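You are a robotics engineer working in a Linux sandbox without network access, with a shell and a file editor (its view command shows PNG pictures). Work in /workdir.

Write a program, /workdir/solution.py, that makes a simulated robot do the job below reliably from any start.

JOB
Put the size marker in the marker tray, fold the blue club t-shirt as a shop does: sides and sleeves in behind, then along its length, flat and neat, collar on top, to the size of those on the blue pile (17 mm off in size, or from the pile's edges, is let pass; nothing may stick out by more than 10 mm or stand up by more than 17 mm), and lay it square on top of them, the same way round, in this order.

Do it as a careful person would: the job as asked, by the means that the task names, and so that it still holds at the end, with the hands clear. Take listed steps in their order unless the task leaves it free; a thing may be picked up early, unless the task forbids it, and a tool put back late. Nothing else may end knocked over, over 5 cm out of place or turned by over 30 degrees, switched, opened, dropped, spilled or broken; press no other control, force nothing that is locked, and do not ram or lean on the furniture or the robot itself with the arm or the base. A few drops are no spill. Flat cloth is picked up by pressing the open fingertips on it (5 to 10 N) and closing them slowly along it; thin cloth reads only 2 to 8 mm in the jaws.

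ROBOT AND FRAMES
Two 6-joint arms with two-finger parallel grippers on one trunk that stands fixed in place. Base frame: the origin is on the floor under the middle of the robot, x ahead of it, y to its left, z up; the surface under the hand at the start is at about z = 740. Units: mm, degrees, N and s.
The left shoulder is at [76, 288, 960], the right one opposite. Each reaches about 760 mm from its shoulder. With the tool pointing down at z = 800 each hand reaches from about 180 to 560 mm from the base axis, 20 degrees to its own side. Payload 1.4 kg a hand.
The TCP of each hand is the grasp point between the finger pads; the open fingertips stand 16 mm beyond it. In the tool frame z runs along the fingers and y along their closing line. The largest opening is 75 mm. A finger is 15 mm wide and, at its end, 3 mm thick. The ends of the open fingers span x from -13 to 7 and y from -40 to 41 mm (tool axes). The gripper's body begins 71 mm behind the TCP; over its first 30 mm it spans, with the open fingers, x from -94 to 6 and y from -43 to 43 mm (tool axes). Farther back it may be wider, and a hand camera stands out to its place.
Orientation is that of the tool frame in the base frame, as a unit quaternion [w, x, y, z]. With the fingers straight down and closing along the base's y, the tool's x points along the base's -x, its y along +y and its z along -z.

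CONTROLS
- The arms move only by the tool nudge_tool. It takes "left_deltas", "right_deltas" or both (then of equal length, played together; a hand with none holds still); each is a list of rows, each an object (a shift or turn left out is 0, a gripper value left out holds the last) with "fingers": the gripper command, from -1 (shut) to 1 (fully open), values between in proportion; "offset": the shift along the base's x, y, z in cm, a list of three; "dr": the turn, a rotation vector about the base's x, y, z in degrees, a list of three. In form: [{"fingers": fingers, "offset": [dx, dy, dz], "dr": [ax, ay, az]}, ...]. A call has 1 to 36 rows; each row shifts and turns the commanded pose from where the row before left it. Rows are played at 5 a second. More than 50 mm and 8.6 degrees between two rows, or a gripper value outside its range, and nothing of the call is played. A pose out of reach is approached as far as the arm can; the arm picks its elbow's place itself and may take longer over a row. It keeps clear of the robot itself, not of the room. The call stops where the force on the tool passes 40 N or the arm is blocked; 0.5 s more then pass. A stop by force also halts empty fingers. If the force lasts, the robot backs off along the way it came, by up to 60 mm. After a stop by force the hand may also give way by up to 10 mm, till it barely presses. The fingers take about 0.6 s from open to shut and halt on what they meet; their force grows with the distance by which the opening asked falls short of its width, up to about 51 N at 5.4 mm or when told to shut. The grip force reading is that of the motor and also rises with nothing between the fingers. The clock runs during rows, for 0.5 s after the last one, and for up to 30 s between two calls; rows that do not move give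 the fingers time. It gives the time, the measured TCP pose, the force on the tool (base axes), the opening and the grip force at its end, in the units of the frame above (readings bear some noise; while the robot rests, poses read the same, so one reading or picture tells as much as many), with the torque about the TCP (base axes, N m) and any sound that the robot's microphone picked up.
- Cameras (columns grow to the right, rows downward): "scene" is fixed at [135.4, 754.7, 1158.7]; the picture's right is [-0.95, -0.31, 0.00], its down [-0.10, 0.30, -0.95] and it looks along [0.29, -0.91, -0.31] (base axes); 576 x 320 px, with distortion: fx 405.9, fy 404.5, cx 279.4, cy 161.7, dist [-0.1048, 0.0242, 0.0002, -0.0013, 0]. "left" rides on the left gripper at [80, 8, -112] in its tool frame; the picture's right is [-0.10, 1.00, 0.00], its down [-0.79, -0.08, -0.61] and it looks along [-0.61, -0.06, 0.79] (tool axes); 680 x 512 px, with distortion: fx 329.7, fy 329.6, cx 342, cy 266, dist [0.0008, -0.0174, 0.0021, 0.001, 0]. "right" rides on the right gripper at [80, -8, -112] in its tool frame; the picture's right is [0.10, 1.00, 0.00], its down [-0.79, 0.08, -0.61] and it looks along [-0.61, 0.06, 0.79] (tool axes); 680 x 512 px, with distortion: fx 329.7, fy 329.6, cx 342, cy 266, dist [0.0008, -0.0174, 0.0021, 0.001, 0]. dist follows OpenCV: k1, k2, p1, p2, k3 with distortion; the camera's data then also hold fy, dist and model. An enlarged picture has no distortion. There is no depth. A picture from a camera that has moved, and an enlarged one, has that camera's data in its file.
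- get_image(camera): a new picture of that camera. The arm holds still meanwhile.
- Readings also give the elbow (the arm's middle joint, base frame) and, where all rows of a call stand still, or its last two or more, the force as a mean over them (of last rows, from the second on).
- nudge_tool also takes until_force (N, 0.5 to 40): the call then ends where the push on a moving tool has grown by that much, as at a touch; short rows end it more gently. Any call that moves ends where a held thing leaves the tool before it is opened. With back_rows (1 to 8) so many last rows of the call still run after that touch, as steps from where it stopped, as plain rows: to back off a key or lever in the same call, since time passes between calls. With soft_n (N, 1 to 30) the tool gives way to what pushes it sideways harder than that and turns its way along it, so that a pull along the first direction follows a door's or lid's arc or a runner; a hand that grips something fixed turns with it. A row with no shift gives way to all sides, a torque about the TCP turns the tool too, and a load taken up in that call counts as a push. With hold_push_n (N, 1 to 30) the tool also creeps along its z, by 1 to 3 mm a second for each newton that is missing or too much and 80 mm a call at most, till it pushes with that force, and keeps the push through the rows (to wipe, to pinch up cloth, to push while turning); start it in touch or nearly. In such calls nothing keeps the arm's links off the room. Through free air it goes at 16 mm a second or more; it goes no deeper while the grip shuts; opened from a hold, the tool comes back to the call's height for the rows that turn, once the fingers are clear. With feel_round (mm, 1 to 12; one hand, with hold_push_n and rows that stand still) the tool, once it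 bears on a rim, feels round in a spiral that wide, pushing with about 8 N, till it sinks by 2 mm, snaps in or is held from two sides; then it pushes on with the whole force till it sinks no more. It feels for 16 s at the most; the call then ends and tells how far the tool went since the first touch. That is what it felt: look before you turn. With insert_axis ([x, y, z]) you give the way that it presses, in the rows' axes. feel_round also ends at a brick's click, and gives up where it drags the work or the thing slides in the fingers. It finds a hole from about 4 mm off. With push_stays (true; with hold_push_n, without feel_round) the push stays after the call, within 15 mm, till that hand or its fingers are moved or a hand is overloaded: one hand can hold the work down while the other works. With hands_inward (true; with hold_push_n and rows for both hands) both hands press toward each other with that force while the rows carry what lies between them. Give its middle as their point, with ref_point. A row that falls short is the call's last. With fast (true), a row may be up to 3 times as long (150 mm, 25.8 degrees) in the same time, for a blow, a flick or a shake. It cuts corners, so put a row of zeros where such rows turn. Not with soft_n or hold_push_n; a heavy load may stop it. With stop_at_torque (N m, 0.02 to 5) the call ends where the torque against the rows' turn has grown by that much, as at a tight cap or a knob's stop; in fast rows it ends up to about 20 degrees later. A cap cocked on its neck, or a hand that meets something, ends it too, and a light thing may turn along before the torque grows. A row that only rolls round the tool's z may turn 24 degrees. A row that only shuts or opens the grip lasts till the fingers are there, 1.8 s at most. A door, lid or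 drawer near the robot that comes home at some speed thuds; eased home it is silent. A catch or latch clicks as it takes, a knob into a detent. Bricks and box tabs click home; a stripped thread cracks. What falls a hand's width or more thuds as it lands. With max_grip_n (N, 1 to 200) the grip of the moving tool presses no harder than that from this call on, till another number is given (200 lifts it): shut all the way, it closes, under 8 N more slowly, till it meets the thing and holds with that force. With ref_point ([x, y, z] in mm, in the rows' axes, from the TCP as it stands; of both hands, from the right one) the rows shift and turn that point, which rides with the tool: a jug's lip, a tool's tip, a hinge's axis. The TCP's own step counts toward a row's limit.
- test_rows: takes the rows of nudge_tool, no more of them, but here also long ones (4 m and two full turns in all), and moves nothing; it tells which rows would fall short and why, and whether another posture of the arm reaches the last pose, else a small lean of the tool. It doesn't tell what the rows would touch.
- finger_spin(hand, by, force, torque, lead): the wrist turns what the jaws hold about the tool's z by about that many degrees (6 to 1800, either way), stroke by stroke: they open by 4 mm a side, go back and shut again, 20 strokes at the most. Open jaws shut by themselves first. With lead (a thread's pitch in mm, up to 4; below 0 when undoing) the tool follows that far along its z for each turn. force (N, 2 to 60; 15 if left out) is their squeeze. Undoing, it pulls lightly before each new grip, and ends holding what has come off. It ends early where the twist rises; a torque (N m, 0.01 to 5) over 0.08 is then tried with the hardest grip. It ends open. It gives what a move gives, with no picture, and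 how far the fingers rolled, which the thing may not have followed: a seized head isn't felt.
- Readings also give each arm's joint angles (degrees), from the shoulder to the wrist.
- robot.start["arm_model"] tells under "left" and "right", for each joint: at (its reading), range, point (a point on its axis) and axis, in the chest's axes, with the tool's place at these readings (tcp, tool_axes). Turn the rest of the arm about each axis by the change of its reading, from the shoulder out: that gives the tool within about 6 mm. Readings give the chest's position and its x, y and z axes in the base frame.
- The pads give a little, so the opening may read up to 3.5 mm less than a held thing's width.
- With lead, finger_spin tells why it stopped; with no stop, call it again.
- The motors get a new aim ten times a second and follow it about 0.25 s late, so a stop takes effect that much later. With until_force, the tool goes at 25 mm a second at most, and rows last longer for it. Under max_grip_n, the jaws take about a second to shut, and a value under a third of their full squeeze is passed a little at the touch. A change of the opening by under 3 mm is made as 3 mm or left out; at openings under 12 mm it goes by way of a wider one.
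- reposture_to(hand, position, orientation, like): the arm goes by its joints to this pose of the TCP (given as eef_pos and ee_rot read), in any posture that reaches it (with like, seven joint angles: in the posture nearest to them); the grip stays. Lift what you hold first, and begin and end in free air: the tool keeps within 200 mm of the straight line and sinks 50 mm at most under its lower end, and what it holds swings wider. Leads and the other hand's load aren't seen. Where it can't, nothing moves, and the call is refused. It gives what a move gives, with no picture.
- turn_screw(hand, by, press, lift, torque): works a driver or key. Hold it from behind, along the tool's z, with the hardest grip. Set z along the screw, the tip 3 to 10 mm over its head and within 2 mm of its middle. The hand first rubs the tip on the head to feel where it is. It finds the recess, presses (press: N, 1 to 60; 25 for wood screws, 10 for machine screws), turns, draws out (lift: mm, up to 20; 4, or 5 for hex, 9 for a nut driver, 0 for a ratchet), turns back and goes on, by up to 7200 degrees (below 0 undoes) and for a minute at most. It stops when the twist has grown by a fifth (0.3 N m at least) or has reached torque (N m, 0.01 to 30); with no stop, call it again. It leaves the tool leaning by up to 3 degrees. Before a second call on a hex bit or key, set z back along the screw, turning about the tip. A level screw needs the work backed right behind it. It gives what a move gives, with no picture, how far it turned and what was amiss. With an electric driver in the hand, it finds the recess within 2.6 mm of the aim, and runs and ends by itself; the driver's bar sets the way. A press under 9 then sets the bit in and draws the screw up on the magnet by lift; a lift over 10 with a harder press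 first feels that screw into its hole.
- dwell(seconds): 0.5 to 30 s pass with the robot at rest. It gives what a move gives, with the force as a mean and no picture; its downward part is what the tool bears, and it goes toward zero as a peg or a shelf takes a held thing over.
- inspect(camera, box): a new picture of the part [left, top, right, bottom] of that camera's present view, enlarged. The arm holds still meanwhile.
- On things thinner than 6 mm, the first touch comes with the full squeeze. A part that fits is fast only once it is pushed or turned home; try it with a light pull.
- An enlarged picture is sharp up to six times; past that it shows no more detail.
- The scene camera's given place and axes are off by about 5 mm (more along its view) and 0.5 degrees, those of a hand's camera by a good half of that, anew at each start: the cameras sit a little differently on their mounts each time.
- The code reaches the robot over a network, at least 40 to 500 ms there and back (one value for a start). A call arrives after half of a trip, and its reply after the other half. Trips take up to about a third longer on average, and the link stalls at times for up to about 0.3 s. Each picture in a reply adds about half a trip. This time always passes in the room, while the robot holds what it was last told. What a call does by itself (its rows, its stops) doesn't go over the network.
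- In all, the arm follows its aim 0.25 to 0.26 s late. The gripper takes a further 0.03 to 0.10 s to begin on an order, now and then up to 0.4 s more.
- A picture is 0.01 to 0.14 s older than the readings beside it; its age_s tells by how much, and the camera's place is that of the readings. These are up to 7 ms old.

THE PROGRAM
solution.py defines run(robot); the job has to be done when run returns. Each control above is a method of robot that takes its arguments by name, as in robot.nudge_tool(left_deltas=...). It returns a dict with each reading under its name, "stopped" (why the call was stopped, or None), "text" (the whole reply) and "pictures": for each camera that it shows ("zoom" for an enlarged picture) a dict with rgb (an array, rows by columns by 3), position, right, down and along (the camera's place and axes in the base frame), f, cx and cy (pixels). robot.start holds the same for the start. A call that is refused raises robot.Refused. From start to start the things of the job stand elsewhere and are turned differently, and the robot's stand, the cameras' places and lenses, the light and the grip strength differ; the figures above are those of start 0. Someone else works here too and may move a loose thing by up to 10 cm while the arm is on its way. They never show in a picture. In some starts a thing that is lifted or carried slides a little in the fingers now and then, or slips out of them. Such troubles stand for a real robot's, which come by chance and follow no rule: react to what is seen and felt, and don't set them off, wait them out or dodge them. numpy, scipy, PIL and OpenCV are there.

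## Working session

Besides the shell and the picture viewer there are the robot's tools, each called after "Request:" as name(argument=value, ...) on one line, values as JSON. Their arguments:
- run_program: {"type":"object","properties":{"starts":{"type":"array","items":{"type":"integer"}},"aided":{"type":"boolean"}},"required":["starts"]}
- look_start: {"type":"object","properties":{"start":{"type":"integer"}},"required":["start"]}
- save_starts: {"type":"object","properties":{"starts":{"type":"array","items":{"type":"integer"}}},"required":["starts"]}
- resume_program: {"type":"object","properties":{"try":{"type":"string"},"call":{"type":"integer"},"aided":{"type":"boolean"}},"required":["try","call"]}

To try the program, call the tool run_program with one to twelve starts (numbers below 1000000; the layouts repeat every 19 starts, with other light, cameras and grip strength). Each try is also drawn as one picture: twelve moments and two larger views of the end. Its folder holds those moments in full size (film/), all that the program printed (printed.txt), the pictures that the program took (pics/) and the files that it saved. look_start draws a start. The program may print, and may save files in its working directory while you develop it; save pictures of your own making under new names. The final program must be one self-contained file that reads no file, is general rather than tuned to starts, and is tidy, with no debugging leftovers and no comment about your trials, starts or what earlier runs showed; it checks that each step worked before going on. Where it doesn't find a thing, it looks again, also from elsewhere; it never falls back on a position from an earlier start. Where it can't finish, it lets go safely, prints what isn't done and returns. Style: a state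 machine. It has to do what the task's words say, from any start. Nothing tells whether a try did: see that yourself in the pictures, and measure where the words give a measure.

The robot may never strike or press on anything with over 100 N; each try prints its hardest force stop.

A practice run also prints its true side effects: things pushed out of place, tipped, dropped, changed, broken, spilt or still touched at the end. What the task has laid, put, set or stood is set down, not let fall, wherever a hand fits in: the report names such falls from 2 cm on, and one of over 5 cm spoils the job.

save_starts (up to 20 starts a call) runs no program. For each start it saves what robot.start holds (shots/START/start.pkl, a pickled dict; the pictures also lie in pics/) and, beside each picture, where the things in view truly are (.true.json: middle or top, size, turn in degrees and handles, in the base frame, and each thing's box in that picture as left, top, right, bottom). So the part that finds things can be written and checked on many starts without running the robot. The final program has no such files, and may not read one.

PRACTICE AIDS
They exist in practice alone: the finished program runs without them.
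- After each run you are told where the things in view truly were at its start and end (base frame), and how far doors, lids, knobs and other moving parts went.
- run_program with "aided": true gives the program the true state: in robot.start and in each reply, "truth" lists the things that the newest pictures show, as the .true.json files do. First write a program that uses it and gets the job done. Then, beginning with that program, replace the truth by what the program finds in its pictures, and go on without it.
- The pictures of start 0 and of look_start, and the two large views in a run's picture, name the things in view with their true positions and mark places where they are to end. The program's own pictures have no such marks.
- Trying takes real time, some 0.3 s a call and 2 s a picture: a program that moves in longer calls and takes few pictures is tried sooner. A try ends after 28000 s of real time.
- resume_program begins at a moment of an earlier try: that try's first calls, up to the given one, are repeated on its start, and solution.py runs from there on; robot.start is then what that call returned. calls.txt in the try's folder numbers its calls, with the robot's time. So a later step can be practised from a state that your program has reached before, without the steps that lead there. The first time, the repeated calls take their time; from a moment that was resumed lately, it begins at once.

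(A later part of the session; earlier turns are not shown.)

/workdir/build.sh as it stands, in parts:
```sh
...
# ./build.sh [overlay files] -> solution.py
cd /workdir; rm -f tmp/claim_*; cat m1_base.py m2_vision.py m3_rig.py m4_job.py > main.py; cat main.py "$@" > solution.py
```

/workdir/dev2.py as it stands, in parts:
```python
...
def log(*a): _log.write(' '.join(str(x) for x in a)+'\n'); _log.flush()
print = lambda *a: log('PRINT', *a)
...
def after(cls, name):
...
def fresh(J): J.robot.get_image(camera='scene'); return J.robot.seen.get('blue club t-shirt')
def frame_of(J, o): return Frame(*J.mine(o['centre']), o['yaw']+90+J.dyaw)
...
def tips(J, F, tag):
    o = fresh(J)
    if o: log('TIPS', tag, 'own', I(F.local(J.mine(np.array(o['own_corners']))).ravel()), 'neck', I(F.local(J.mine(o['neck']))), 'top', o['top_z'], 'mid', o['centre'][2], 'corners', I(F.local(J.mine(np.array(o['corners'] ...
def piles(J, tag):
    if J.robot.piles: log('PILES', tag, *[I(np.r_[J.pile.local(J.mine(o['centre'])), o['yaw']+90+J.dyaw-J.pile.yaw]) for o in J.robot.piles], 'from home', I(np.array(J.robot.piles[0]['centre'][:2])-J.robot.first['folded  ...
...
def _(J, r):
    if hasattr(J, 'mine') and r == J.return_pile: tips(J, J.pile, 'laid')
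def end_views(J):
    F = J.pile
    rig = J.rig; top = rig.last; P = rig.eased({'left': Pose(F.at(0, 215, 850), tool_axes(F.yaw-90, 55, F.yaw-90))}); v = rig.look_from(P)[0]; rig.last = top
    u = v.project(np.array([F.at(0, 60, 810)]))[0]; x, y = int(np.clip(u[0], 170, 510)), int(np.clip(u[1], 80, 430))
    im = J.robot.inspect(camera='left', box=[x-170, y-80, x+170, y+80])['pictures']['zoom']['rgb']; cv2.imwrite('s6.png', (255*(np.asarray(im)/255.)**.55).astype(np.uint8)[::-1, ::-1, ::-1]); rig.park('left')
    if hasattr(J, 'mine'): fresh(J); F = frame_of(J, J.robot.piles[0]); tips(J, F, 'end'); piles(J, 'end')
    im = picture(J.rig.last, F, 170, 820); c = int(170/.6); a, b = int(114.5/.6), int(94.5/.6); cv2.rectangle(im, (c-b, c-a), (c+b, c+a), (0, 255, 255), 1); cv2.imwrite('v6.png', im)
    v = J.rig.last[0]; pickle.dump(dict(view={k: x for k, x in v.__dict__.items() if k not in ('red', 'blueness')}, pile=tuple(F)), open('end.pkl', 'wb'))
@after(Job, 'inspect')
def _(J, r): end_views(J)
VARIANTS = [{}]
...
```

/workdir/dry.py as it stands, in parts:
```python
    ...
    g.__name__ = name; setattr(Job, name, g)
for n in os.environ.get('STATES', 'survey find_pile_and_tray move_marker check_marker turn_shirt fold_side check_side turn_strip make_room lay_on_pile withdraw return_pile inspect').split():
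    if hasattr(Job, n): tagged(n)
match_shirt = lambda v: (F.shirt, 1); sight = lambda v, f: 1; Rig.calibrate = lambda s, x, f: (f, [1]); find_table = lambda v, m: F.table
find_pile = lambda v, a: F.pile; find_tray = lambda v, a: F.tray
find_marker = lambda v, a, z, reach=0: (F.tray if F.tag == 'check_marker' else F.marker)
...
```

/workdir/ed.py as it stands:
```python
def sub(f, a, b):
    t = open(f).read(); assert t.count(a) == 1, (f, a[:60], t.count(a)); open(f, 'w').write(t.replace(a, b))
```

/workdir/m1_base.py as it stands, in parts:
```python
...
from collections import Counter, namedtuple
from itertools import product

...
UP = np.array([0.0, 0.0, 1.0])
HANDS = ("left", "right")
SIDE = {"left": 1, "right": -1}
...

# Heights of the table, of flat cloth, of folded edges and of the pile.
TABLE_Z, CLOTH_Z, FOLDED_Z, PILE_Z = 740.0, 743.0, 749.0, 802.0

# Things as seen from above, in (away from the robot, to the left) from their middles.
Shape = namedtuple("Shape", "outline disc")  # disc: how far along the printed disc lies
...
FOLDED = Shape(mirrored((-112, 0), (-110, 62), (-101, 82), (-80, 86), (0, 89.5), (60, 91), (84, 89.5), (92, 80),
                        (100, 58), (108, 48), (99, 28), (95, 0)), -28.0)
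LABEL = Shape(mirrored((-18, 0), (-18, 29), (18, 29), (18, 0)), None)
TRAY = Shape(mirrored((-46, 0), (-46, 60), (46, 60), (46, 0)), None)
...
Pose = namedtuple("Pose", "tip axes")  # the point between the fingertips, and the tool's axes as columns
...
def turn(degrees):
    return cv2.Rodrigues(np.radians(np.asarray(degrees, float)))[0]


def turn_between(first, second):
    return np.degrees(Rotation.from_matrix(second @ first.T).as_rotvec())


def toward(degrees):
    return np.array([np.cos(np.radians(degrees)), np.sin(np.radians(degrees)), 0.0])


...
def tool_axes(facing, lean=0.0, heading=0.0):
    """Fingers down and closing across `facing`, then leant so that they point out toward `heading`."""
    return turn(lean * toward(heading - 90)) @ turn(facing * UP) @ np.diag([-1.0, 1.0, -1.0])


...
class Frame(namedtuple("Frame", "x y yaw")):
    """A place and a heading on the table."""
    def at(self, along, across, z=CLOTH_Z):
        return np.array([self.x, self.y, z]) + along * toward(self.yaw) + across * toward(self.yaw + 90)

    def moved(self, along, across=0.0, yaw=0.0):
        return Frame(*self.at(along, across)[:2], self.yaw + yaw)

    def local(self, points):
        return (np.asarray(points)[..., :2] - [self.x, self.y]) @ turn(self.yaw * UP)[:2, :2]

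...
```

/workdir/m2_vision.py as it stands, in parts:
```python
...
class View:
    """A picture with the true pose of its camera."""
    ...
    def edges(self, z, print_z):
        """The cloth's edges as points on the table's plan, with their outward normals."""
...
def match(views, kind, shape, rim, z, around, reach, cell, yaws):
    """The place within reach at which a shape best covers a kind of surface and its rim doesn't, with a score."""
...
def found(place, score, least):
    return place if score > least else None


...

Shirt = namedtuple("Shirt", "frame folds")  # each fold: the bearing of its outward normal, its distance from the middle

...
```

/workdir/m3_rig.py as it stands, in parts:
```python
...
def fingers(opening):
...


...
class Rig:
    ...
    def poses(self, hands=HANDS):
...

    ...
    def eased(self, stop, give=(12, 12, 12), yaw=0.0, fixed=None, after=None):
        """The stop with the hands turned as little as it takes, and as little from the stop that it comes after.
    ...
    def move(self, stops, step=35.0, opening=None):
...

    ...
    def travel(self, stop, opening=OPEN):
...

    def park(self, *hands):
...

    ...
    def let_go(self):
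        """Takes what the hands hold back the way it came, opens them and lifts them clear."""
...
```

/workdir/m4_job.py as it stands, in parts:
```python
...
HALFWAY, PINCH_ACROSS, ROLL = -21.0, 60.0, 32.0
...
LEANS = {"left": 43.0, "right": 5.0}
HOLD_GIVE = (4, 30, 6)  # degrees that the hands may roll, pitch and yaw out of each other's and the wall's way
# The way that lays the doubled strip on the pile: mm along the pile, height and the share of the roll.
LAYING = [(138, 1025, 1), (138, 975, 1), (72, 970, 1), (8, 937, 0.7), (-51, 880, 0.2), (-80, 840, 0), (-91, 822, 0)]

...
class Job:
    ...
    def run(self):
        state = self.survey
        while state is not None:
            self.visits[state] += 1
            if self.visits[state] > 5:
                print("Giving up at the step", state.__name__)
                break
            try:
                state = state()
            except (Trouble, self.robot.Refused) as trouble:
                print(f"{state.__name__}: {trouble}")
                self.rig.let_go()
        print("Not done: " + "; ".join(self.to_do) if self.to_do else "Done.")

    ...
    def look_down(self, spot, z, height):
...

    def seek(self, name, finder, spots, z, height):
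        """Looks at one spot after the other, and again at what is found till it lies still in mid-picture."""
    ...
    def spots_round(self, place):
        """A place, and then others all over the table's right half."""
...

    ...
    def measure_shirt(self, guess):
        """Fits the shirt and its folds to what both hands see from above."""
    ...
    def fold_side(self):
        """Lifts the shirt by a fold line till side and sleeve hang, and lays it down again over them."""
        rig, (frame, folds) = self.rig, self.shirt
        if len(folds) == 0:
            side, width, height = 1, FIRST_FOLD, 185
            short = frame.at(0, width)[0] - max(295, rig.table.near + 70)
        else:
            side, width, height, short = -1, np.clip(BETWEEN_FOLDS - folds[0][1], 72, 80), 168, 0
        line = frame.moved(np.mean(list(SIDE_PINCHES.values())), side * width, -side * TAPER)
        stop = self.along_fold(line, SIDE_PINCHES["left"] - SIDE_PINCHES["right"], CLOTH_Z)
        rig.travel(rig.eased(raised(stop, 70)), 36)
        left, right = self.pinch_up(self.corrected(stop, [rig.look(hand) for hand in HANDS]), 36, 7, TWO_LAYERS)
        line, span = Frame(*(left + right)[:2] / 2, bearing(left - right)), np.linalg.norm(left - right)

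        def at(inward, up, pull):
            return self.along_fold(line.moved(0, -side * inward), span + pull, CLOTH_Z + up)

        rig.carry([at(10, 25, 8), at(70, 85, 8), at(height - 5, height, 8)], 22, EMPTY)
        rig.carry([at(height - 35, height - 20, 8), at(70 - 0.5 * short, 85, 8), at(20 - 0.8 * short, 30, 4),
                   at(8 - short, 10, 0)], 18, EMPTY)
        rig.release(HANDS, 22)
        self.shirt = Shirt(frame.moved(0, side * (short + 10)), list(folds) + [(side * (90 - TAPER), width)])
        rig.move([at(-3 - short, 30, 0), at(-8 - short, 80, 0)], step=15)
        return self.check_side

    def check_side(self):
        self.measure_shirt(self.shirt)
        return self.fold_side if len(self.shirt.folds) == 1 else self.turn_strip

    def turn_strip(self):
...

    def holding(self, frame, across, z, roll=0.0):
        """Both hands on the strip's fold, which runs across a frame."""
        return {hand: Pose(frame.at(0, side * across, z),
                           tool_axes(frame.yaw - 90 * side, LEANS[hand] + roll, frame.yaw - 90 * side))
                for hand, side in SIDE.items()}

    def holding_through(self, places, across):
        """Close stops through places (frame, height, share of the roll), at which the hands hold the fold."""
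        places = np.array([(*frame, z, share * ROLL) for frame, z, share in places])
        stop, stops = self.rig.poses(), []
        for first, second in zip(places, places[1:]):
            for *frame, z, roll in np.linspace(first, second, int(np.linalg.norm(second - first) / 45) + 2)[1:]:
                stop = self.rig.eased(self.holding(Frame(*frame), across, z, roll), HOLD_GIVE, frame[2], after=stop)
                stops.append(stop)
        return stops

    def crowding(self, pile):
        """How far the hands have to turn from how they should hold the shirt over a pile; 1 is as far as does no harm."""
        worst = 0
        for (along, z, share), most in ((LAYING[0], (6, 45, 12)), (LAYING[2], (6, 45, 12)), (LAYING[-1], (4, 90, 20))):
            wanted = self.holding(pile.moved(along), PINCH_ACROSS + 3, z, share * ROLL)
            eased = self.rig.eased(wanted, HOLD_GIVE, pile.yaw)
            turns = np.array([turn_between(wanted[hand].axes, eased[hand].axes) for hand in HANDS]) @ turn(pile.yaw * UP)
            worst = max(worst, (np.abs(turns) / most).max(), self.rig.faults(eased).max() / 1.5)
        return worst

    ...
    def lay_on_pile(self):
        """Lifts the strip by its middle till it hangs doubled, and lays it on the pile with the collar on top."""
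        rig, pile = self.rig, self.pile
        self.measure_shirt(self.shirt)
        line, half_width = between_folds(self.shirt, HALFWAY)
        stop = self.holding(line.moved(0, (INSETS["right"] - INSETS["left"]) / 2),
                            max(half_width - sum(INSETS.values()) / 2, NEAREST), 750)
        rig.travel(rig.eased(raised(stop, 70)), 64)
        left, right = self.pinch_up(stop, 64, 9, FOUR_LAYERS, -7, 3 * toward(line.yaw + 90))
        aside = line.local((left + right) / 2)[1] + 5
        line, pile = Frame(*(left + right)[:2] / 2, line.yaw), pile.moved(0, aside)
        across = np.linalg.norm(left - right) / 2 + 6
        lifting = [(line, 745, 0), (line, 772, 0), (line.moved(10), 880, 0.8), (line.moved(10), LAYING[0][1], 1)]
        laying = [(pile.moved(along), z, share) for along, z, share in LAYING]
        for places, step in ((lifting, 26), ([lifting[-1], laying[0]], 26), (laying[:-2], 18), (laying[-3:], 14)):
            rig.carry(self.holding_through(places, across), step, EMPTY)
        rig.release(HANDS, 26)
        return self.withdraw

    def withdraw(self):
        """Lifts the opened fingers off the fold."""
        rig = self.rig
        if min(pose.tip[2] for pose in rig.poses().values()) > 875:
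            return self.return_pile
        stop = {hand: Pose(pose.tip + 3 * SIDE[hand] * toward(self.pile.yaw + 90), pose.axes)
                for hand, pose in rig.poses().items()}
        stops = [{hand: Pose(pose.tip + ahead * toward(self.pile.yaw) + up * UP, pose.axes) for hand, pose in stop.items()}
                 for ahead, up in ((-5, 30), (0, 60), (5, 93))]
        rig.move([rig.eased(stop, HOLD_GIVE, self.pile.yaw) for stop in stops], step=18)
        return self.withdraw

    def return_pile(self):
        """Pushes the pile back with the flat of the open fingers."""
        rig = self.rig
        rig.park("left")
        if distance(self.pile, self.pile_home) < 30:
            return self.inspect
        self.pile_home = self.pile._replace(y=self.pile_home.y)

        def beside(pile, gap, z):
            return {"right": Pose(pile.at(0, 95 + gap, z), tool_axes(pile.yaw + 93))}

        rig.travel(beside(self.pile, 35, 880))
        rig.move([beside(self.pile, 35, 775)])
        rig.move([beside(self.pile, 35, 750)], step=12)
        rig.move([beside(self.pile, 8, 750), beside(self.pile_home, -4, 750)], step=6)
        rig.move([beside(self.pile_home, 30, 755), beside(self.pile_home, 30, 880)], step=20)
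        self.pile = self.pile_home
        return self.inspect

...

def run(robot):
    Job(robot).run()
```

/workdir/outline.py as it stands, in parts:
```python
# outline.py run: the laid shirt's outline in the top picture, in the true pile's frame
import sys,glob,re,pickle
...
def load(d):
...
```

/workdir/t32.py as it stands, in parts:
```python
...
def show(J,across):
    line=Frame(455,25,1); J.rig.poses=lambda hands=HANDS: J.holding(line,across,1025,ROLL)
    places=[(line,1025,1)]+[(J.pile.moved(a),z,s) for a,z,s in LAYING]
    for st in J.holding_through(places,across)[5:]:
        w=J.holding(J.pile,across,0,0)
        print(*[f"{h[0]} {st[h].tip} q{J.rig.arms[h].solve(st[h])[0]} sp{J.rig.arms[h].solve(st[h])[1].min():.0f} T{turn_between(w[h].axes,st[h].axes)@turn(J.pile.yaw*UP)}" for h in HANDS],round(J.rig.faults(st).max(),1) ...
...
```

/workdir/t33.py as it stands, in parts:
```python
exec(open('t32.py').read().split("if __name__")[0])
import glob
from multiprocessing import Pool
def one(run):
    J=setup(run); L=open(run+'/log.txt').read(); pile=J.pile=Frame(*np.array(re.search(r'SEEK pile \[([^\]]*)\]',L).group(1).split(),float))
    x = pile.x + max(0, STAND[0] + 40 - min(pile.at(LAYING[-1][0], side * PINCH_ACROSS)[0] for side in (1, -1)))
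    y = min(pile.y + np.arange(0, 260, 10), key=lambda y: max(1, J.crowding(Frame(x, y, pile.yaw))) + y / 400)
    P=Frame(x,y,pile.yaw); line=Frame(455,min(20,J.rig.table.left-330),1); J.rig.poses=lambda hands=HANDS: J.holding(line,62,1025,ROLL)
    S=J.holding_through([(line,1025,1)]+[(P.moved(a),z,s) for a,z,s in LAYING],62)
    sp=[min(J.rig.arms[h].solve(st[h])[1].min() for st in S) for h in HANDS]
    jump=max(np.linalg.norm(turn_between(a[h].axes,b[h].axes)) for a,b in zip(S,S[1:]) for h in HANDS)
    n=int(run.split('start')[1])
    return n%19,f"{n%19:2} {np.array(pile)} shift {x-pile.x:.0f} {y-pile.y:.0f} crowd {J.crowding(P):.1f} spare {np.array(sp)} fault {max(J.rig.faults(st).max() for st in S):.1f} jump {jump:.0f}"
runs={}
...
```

```bash
cd /workdir && cat > tmp/edit.py <<'E'
from ed import sub
f='m1_base.py'
sub(f,'''# Heights of the table, of flat cloth, of folded edges and of the pile.
TABLE_Z, CLOTH_Z, FOLDED_Z, PILE_Z = 740.0, 743.0, 749.0, 802.0
''','''# Heights of the table, of flat cloth, of folded edges, of the pile and of the edges of a shirt laid on that.
TABLE_Z, CLOTH_Z, FOLDED_Z, PILE_Z, LAID_Z = 740.0, 743.0, 749.0, 802.0, 818.0
PILE_HALF = np.array([114.5, 94.5])  # half its length and width
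''')
f='m2_vision.py'
sub(f,'''Shirt = namedtuple("Shirt"''','''def find_laid(view, around):
    return found(*match([view], View.cloth, FOLDED, 20, LAID_Z, around, 120, 3, range(-45, 46, 3)), 0.45)


def overhang(view, pile):
    """How far cloth reaches out over the pile's edges, whether it lies high or low."""
    beyond = np.min([(np.abs(pile.local(view.edges(z, z)[0])) - PILE_HALF).max(axis=1) for z in (LAID_Z, CLOTH_Z)], 0)
    return np.sort(np.r_[np.zeros(8), beyond[beyond < 120]])[-8]


Shirt = namedtuple("Shirt"''')
f='m4_job.py'
s=open(f).read()
i=s.index('    def return_pile(self):'); j=s.index('def run(robot):')
s=s[:i]+'''    def check_laid(self):
        """Looks whether the shirt lies on the pile with its print up and within the pile's edges."""
        self.rig.park("left")
        view = self.look_down(self.pile.at(-45, 0), LAID_Z, 1060)
        if find_laid(view, self.pile) is None:
            print("The shirt doesn't lie neatly on the pile.")
        elif overhang(view, self.pile) > 17:
            print(f"The shirt reaches {overhang(view, self.pile):.0f} mm over the pile's edge.")
        else:
            self.to_do.clear()
        return self.return_pile

    def return_pile(self):
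        """Pushes the pile back to where it was, with the flat of the open fingers."""
        rig, pile, home = self.rig, self.pile, self.pile_home._replace(x=self.pile.x)
        if pile.y - home.y < 18:
            rig.park("right")
            return None

        def beside(frame, gap, z):
            return {"right": Pose(frame.at(0, PILE_HALF[1] + gap, z), tool_axes(frame.yaw + 93))}

        rig.travel(beside(pile, 35, 880))
        rig.move([beside(pile, 35, 775)])
        rig.move([beside(pile, 35, 750)], step=12)
        rig.move([beside(pile, 8, 750), beside(home, -4, 750)], step=6)
        rig.move([beside(home, 30, 755), beside(home, 30, 880)], step=20)
        self.pile = home
        return self.check_pile

    def check_pile(self):
        self.pile, _ = self.seek("pile", find_laid, self.spots_round(self.pile), LAID_Z, 1050)
        return self.return_pile


'''+s[j:]
open(f,'w').write(s)
sub(f,'''> 875:
            return self.return_pile''','''> 875:
            return self.check_laid''')
sub(f,"((LAYING[0], (6, 45, 12)), (LAYING[2], (6, 45, 12)), (LAYING[-1], (4, 90, 20))):","((LAYING[0], (6, 28, 12)), (LAYING[2], (6, 28, 12)), (LAYING[-1], (4, 90, 20))):")
sub(f,'''        state = self.survey
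        while state is not None:
            self.visits[state] += 1
            if self.visits[state] > 5:
                print("Giving up at the step", state.__name__)
                break
            try:
                state = state()
            except (Trouble, self.robot.Refused) as trouble:
                print(f"{state.__name__}: {trouble}")
                self.rig.let_go()
''','''        after_trouble = {self.fold_side: self.check_sides, self.turn_strip: self.check_sides,
                         self.return_pile: self.check_pile}
        state = self.survey
        while state is not None:
            self.visits[state] += 1
            if self.visits[state] > 5:
                print("Giving up at the step", state.__name__)
                break
            try:
                state = state()
            except (Trouble, self.robot.Refused) as trouble:
                print(f"{state.__name__}: {trouble}")
                self.rig.let_go()
                state = after_trouble.get(state, state)
''')
sub(f,'''        return self.check_side

    def check_side(self):
        self.measure_shirt(self.shirt)
        return self.fold_side if len(self.shirt.folds) == 1 else self.turn_strip
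''','''        return self.check_sides

    def check_sides(self):
        self.measure_shirt(self.shirt)
        return self.fold_side if len(self.shirt.folds) < 2 else self.turn_strip
''')
f='dev2.py'
sub(f,"r == J.return_pile","r == J.check_laid")
sub(f,'''@after(Job, 'inspect')
def _(J, r): end_views(J)''','''@after(Job, 'check_laid')
def _(J, r): log('OVERHANG', round(overhang(J.rig.last[0], J.pile)), match(J.rig.last, View.cloth, FOLDED, 20, LAID_Z, J.pile, 120, 3, range(-45, 46, 3))); J.rig.park('right'); end_views(J)
@after(Job, 'return_pile')
def _(J, r):
    if r is None and hasattr(J, 'mine'): fresh(J); tips(J, frame_of(J, J.robot.piles[0]), 'last'); piles(J, 'last')''')
sub('dry.py',"check_side turn_strip make_room lay_on_pile withdraw return_pile inspect","check_sides turn_strip make_room lay_on_pile withdraw check_laid return_pile check_pile")
sub('dry.py',"find_pile = lambda v, a: F.pile;","overhang = lambda v, p: 0; find_laid = find_pile = lambda v, a: F.pile;")
E
python3 tmp/edit.py; ./build.sh dev2.py; cat > t34.py <<'E'
exec(open('outline.py').read().split("if __name__")[0])
for d in sorted(glob.glob('runs/03[456]_start*/end.pkl')):
    v,F=load(d[:-8]); p,s=match([v], View.cloth, FOLDED, 20, LAID_Z, F, 120, 3, range(-45, 46, 3)); print(d[5:-8].replace('_start','/'),f'{s:.2f}',np.round(np.r_[F.local(p.at(0,0)),p.yaw-F.yaw]).astype(int),round(overhang(v,F)),end=' | ')
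E
python3 t34.py; python3 t33.py; (python3 dry.py 8,0 & python3 dry.py 14,5 & python3 dry.py 12,4 & wait)
```

```text
034/100 0.40 [ 17 -19  43] 10 | 034/112 0.56 [-12  -1  -2] 5 | 034/113 0.51 [-6 -2 -3] 6 | 034/97 0.47 [ 16  -8 -16] 21 | 034/99 0.55 [-15   1   3] 3 | 035/100 0.44 [ 17 -10  32] 12 | 035/103 0.45 [ 3  0 39] 11 | 035/104 0.51 [-10 -11  -5] 15 | 035/105 0.53 [-11  -7   0] 13 | 035/108 0.54 [-9 -9 -1] 11 | 035/109 0.53 [ 8 -8 -1] 5 | 035/111 0.58 [-18  -9  -1] 9 | 035/114 0.53 [-18  -9  -3] 15 | 035/115 0.51 [-11  -7   1] 13 | 035/120 0.46 [-7  4  8] 14 | 035/97 0.50 [  4 -18 -12] 18 | 036/122 0.52 [-12   2   0] 8 | 036/123 0.51 [-4 -9 -2] 2 | 036/124 0.61 [-8 -5  1] 1 | 036/125 0.57 [-23   7  -1] 83 | 036/126 0.57 [ 5 -8  0] 7 | 036/127 0.57 [-3 -9  3] 7 | 036/128 0.47 [-12  -2   2] 2 | 036/129 0.50 [-9 -9 -2] 9 | 036/130 0.56 [-3  0  2] 3 | 036/131 0.54 [-24   0   1] 87 | 036/132 0.53 [-3  1  3] 10 | 036/140 0.56 [-3  0  2] 3 |  0 [ 338. -279.    2.] shift 0 60 crowd 0.5 spare [15.  6.] fault 0.1 jump 7
 1 [ 348. -274.   14.] shift 0 30 crowd 0.7 spare [19.  6.] fault 0.2 jump 8
 2 [ 292. -260.   -2.] shift 10 40 crowd 1.0 spare [18.  6.] fault 0.4 jump 9
 4 [ 377. -297.    4.] shift 0 0 crowd 0.9 spare [6. 6.] fault 0.0 jump 7
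 5 [ 286. -304.    4.] shift 18 70 crowd 0.9 spare [19.  6.] fault 0.3 jump 12
 6 [ 303. -291.   -7.] shift 5 80 crowd 0.8 spare [17.  6.] fault 0.3 jump 17
 7 [ 350. -212.   -5.] shift 0 0 crowd 0.4 spare [17.  6.] fault 0.0 jump 7
 8 [ 315. -559.    1.] shift 0 220 crowd 1.0 spare [8. 6.] fault 0.1 jump 11
 9 [ 336. -261.    5.] shift 0 0 crowd 0.7 spare [19.  6.] fault 0.0 jump 7
10 [ 341. -293.   -6.] shift 0 40 crowd 0.5 spare [6. 6.] fault 0.2 jump 8
11 [ 335. -303.   10.] shift 0 20 crowd 0.9 spare [19.  6.] fault 0.1 jump 11
12 [ 350. -291.  -14.] shift 0 40 crowd 1.0 spare [6. 6.] fault 0.2 jump 23
13 [ 291. -257.    1.] shift 11 0 crowd 0.7 spare [16.  6.] fault 0.0 jump 7
14 [ 391. -399.   -5.] shift 0 110 crowd 1.0 spare [6. 6.] fault 0.0 jump 17
15 [ 320. -319.    3.] shift 0 40 crowd 0.7 spare [19.  6.] fault 0.0 jump 7
16 [ 332. -228.    0.] shift 0 20 crowd 0.5 spare [18.  6.] fault 0.0 jump 7
17 [ 321. -281.    9.] shift 0 10 crowd 0.8 spare [18.  6.] fault 0.1 jump 13
18 [ 337. -286.   13.] shift 0 0 crowd 1.0 spare [18.  6.] fault 0.2 jump 12
Done.
== 12 calls 90 rows 950 cpu 13 room 2 
Done.
== 14 calls 91 rows 976 cpu 19 room 2 
Done.
== 8 calls 91 rows 993 cpu 23 room 2  return_pile[ 19.  -1. 235.  74. 127.  77.]
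Done.
== 4 calls 79 rows 872 cpu 11 room 1 
Done.
== 5 calls 91 rows 946 cpu 11 room 2  check_laid[ 15.   1.  55.  76.  35. 154.]
Done.
== 0 calls 91 rows 944 cpu 8 room 2 
```

```bash
cd /workdir && cat > t34.py <<'E'
exec(open('outline.py').read().split("if __name__")[0])
V=[(d[5:-8].replace('_start','/'),*load(d[:-8])) for d in sorted(glob.glob('runs/03[456]_start*/end.pkl'))]
for disc in (-20,-12,-6,0,6):
    R=[]
    for n,v,F in V:
        p,s=match([v], View.cloth, FOLDED._replace(disc=disc), 20, LAID_Z, F, 120, 3, F.yaw+np.arange(-12, 13, 3)); R.append(np.r_[s,F.local(p.at(0,0)),p.yaw-F.yaw])
    R=np.array(R); print(disc,R.mean(0).round(2),R.std(0).round(2),np.sort(R[:,0])[:5].round(2))
E
python3 t34.py
```

```text
-20 [ 0.54 -6.86 -7.08 -0.64] [0.06 9.74 7.24 4.34] [0.32 0.46 0.48 0.49 0.5 ]
-12 [ 0.58 -8.33 -7.5  -0.43] [0.06 8.55 7.43 3.28] [0.35 0.49 0.5  0.52 0.52]
-6 [  0.59 -10.99  -7.7   -0.11] [0.07 7.89 7.36 2.6 ] [0.36 0.51 0.51 0.54 0.54]
0 [  0.59 -14.16  -7.64  -0.75] [0.07 7.72 6.88 3.55] [0.36 0.52 0.52 0.53 0.53]
6 [  0.59 -16.75  -7.34  -1.18] [0.07 9.24 7.05 4.63] [0.36 0.49 0.5  0.5  0.52]
```

```bash
cd /workdir && cat > tmp/edit.py <<'E'
from ed import sub
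sub('m1_base.py','''LABEL = Shape(''','''LAID = FOLDED._replace(disc=-8.0)
LABEL = Shape(''')
sub('m2_vision.py','''    return found(*match([view], View.cloth, FOLDED, 20, LAID_Z, around, 120, 3, range(-45, 46, 3)), 0.45)''','''    return found(*match([view], View.cloth, LAID, 20, LAID_Z, around, 120, 3, pile.yaw + np.arange(-12, 13, 3)), 0.42)''')
sub('m2_vision.py','''def find_laid(view, around):''','''def find_laid(view, around, pile):''')
f='m4_job.py'
sub(f,"find_laid(view, self.pile) is None","find_laid(view, self.pile, self.pile) is None")
sub(f,'''self.seek("pile", find_laid, self''','''self.seek("pile", partial(find_laid, pile=self.pile), self''')
sub('m1_base.py',"from itertools","from functools import partial\nfrom itertools")
sub('dry.py',"find_laid = find_pile = lambda v, a: F.pile;","find_laid = find_pile = lambda v, a, pile=0: F.pile;")
sub('dev2.py',"match(J.rig.last, View.cloth, FOLDED, 20, LAID_Z, J.pile, 120, 3, range(-45, 46, 3))","round(match(J.rig.last, View.cloth, LAID, 20, LAID_Z, J.pile, 120, 3, J.pile.yaw+np.arange(-12, 13, 3))[1], 2)")
# pitch at the end of laying
sub(f,'''    def holding(self, frame, across, z, roll=0.0):
        """Both hands on the strip's fold, which runs across a frame."""
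        return {hand: Pose(frame.at(0, side * across, z),
                           tool_axes(frame.yaw - 90 * side, LEANS[hand] + roll, frame.yaw - 90 * side))
                for hand, side in SIDE.items()}
''','''    def holding(self, frame, across, z, share=0.0, pitch=0.0):
        """Both hands on the strip's fold, which runs across a frame."""
        return {hand: Pose(frame.at(0, side * across, z), turn(pitch * PITCH * toward(frame.yaw - 90))
                           @ tool_axes(frame.yaw - 90 * side, LEANS[hand] + share * ROLL, frame.yaw - 90 * side))
                for hand, side in SIDE.items()}
''')
sub(f,'''        """Close stops through places (frame, height, share of the roll), at which the hands hold the fold."""
        places = np.array([(*frame, z, share * ROLL) for frame, z, share in places])
        stop, stops = self.rig.poses(), []
        for first, second in zip(places, places[1:]):
            for *frame, z, roll in np.linspace(first, second, int(np.linalg.norm(second - first) / 45) + 2)[1:]:
                stop = self.rig.eased(self.holding(Frame(*frame), across, z, roll), HOLD_GIVE, frame[2], after=stop)
''','''        """Close stops through places (frame, height, shares of roll and pitch), at which the hands hold the fold."""
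        places = np.array([(*frame, *rest) for frame, *rest in places])
        stop, stops = self.rig.poses(), []
        for first, second in zip(places, places[1:]):
            for place in np.linspace(first, second, int(np.linalg.norm(second - first) / 40) + 2)[1:]:
                wanted = self.holding(Frame(*place[:3]), across, *place[3:])
                stop = self.rig.eased(wanted, HOLD_GIVE, place[2], after=stop)
''')
sub(f,"LAYING = [(138, 1025, 1), (138, 975, 1), (72, 970, 1), (8, 937, 0.7), (-51, 880, 0.2), (-80, 840, 0), (-91, 822, 0)]",
"PITCH = 0.0\nLAYING = [(138, 1025, 1, 0), (138, 975, 1, 0), (72, 970, 1, 0), (8, 937, 0.7, 0.2), (-51, 880, 0.2, 0.7),\n          (-80, 840, 0, 1), (-91, 822, 0, 1)]")
sub(f,"for (along, z, share), most in","for (along, *rest), most in")
sub(f,"PINCH_ACROSS + 3, z, share * ROLL)","PINCH_ACROSS + 3, *rest)")
sub(f,'''        lifting = [(line, 745, 0), (line, 772, 0), (line.moved(10), 880, 0.8), (line.moved(10), LAYING[0][1], 1)]
        laying = [(pile.moved(along), z, share) for along, z, share in LAYING]
''','''        lifting = [(line, 745, 0, 0), (line, 772, 0, 0), (line.moved(10), 880, 0.8, 0), (line.moved(10), *LAYING[0][1:])]
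        laying = [(pile.moved(along), *rest) for along, *rest in LAYING]
''')
sub(f,"for ahead, up in ((-5, 30), (0, 60), (5, 93))]","for ahead, up in ((-5 - PITCH / 2.5, 30), (-PITCH / 2, 60), (5 - PITCH / 2.5, 93))]")
sub('t32.py',"J.holding(line,across,1025,ROLL)","J.holding(line,across,1025,1)"); sub('t32.py',"[(line,1025,1)]+[(J.pile.moved(a),z,s) for a,z,s in LAYING]","[(line,1025,1,0)]+[(J.pile.moved(a),*r) for a,*r in LAYING]")
sub('t33.py',"J.holding(line,62,1025,ROLL)","J.holding(line,62,1025,1)"); sub('t33.py',"[(line,1025,1)]+[(P.moved(a),z,s) for a,z,s in LAYING]","[(line,1025,1,0)]+[(P.moved(a),*r) for a,*r in LAYING]")
sub('t33.py',"jump {jump:.0f}\"","jump {jump:.0f} end {np.array([turn_between(J.holding(P,62,0)[h].axes,S[-1][h].axes)@turn(P.yaw*UP) for h in HANDS]).ravel()}\"")
sub('t33.py',"import glob\n","import glob,os\nPITCH=float(os.environ.get('PITCH',0))\n")
E
python3 tmp/edit.py; ./build.sh dev2.py; PITCH=40 python3 t33.py
```

```text
 0 [ 338. -279.    2.] shift 0 60 crowd 0.9 spare [15.  6.] fault 0.1 jump 15 end [ -2. -18.  -1.   2. -24.   0.]
 1 [ 348. -274.   14.] shift 0 30 crowd 0.7 spare [19.  6.] fault 0.2 jump 14 end [ -2. -11.  -4.   0. -18.  -0.]
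 2 [ 292. -260.   -2.] shift 10 40 crowd 1.0 spare [18.  6.] fault 0.4 jump 21 end [ -1. -11.  -1.   2.  -7.   0.]
 4 [ 377. -297.    4.] shift 0 0 crowd 0.9 spare [6. 6.] fault 0.0 jump 9 end [ -2. -28.  -0.   1. -33.  -1.]
 5 [ 286. -304.    4.] shift 18 70 crowd 0.9 spare [18.  6.] fault 0.3 jump 15 end [ -3.  -4.  -6.   2. -16.   0.]
 6 [ 303. -291.   -7.] shift 5 80 crowd 0.8 spare [16.  6.] fault 0.3 jump 17 end [ -2. -15.  -1.   2.  -8.   0.]
 7 [ 350. -212.   -5.] shift 0 0 crowd 0.4 spare [17.  6.] fault 0.0 jump 8 end [ -2. -27.  -0.   2. -28.   0.]
 8 [ 315. -559.    1.] shift 0 220 crowd 1.0 spare [8. 6.] fault 0.1 jump 16 end [ -1. -12.  -0.  -0.  -3.  -4.]
 9 [ 336. -261.    5.] shift 0 0 crowd 0.7 spare [18.  6.] fault 0.0 jump 15 end [ -2. -15.  -1.   4. -27.   1.]
10 [ 341. -293.   -6.] shift 0 40 crowd 0.5 spare [6. 6.] fault 0.2 jump 8 end [ -2. -26.  -0.   2. -25.   0.]
11 [ 335. -303.   10.] shift 0 20 crowd 0.9 spare [19.  6.] fault 0.1 jump 14 end [ -2. -11.  -5.  -0.  -9.  -4.]
12 [ 350. -291.  -14.] shift 0 40 crowd 1.0 spare [6. 6.] fault 0.2 jump 22 end [ -2. -31.  -0.   2. -28.   0.]
13 [ 291. -257.    1.] shift 11 0 crowd 0.7 spare [16.  6.] fault 0.1 jump 21 end [-2. -7. -4.  2. -9.  0.]
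14 [ 391. -399.   -5.] shift 0 110 crowd 1.0 spare [6. 6.] fault 0.0 jump 16 end [ -2. -34.  -0.   2. -35.   0.]
15 [ 320. -319.    3.] shift 0 40 crowd 0.7 spare [18.  6.] fault 0.0 jump 16 end [ -2. -12.  -1.   2. -25.   2.]
16 [ 332. -228.    0.] shift 0 20 crowd 0.5 spare [18.  6.] fault 0.0 jump 15 end [ -2. -18.  -1.   2. -25.   0.]
17 [ 321. -281.    9.] shift 0 10 crowd 0.8 spare [17.  6.] fault 0.1 jump 15 end [ -2.  -3.  -6.   0. -20.  -3.]
18 [ 337. -286.   13.] shift 0 0 crowd 1.0 spare [18.  6.] fault 0.2 jump 14 end [-3. -7. -6. -0. -1. -4.]
```

```bash
cd /workdir && cat > v5.py <<'E'
VARIANTS = [dict(PITCH=35.0), dict(PITCH=0.0), dict(PITCH=35.0)]
E
./build.sh dev2.py v5.py; echo "PITCH=35." > dry_patch.py; (python3 dry.py 8 & python3 dry.py 5 & python3 dry.py 12 & python3 dry.py 4 & wait); rm dry_patch.py; cat build.sh
```

```text
Done.
== 4 calls 79 rows 872 cpu 17 room 1 
Done.
== 12 calls 90 rows 954 cpu 22 room 2 
Done.
== 5 calls 91 rows 959 cpu 22 room 2  check_laid[ 15.   1.  56.  69.  35. 154.]
Done.
== 8 calls 91 rows 994 cpu 25 room 2  return_pile[ 19.  -1. 235.  74. 127.  77.]
#!/bin/bash
# ./build.sh [overlay files] -> solution.py
cd /workdir; rm -f tmp/claim_*; cat m1_base.py m2_vision.py m3_rig.py m4_job.py > main.py; cat main.py "$@" > solution.py
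```

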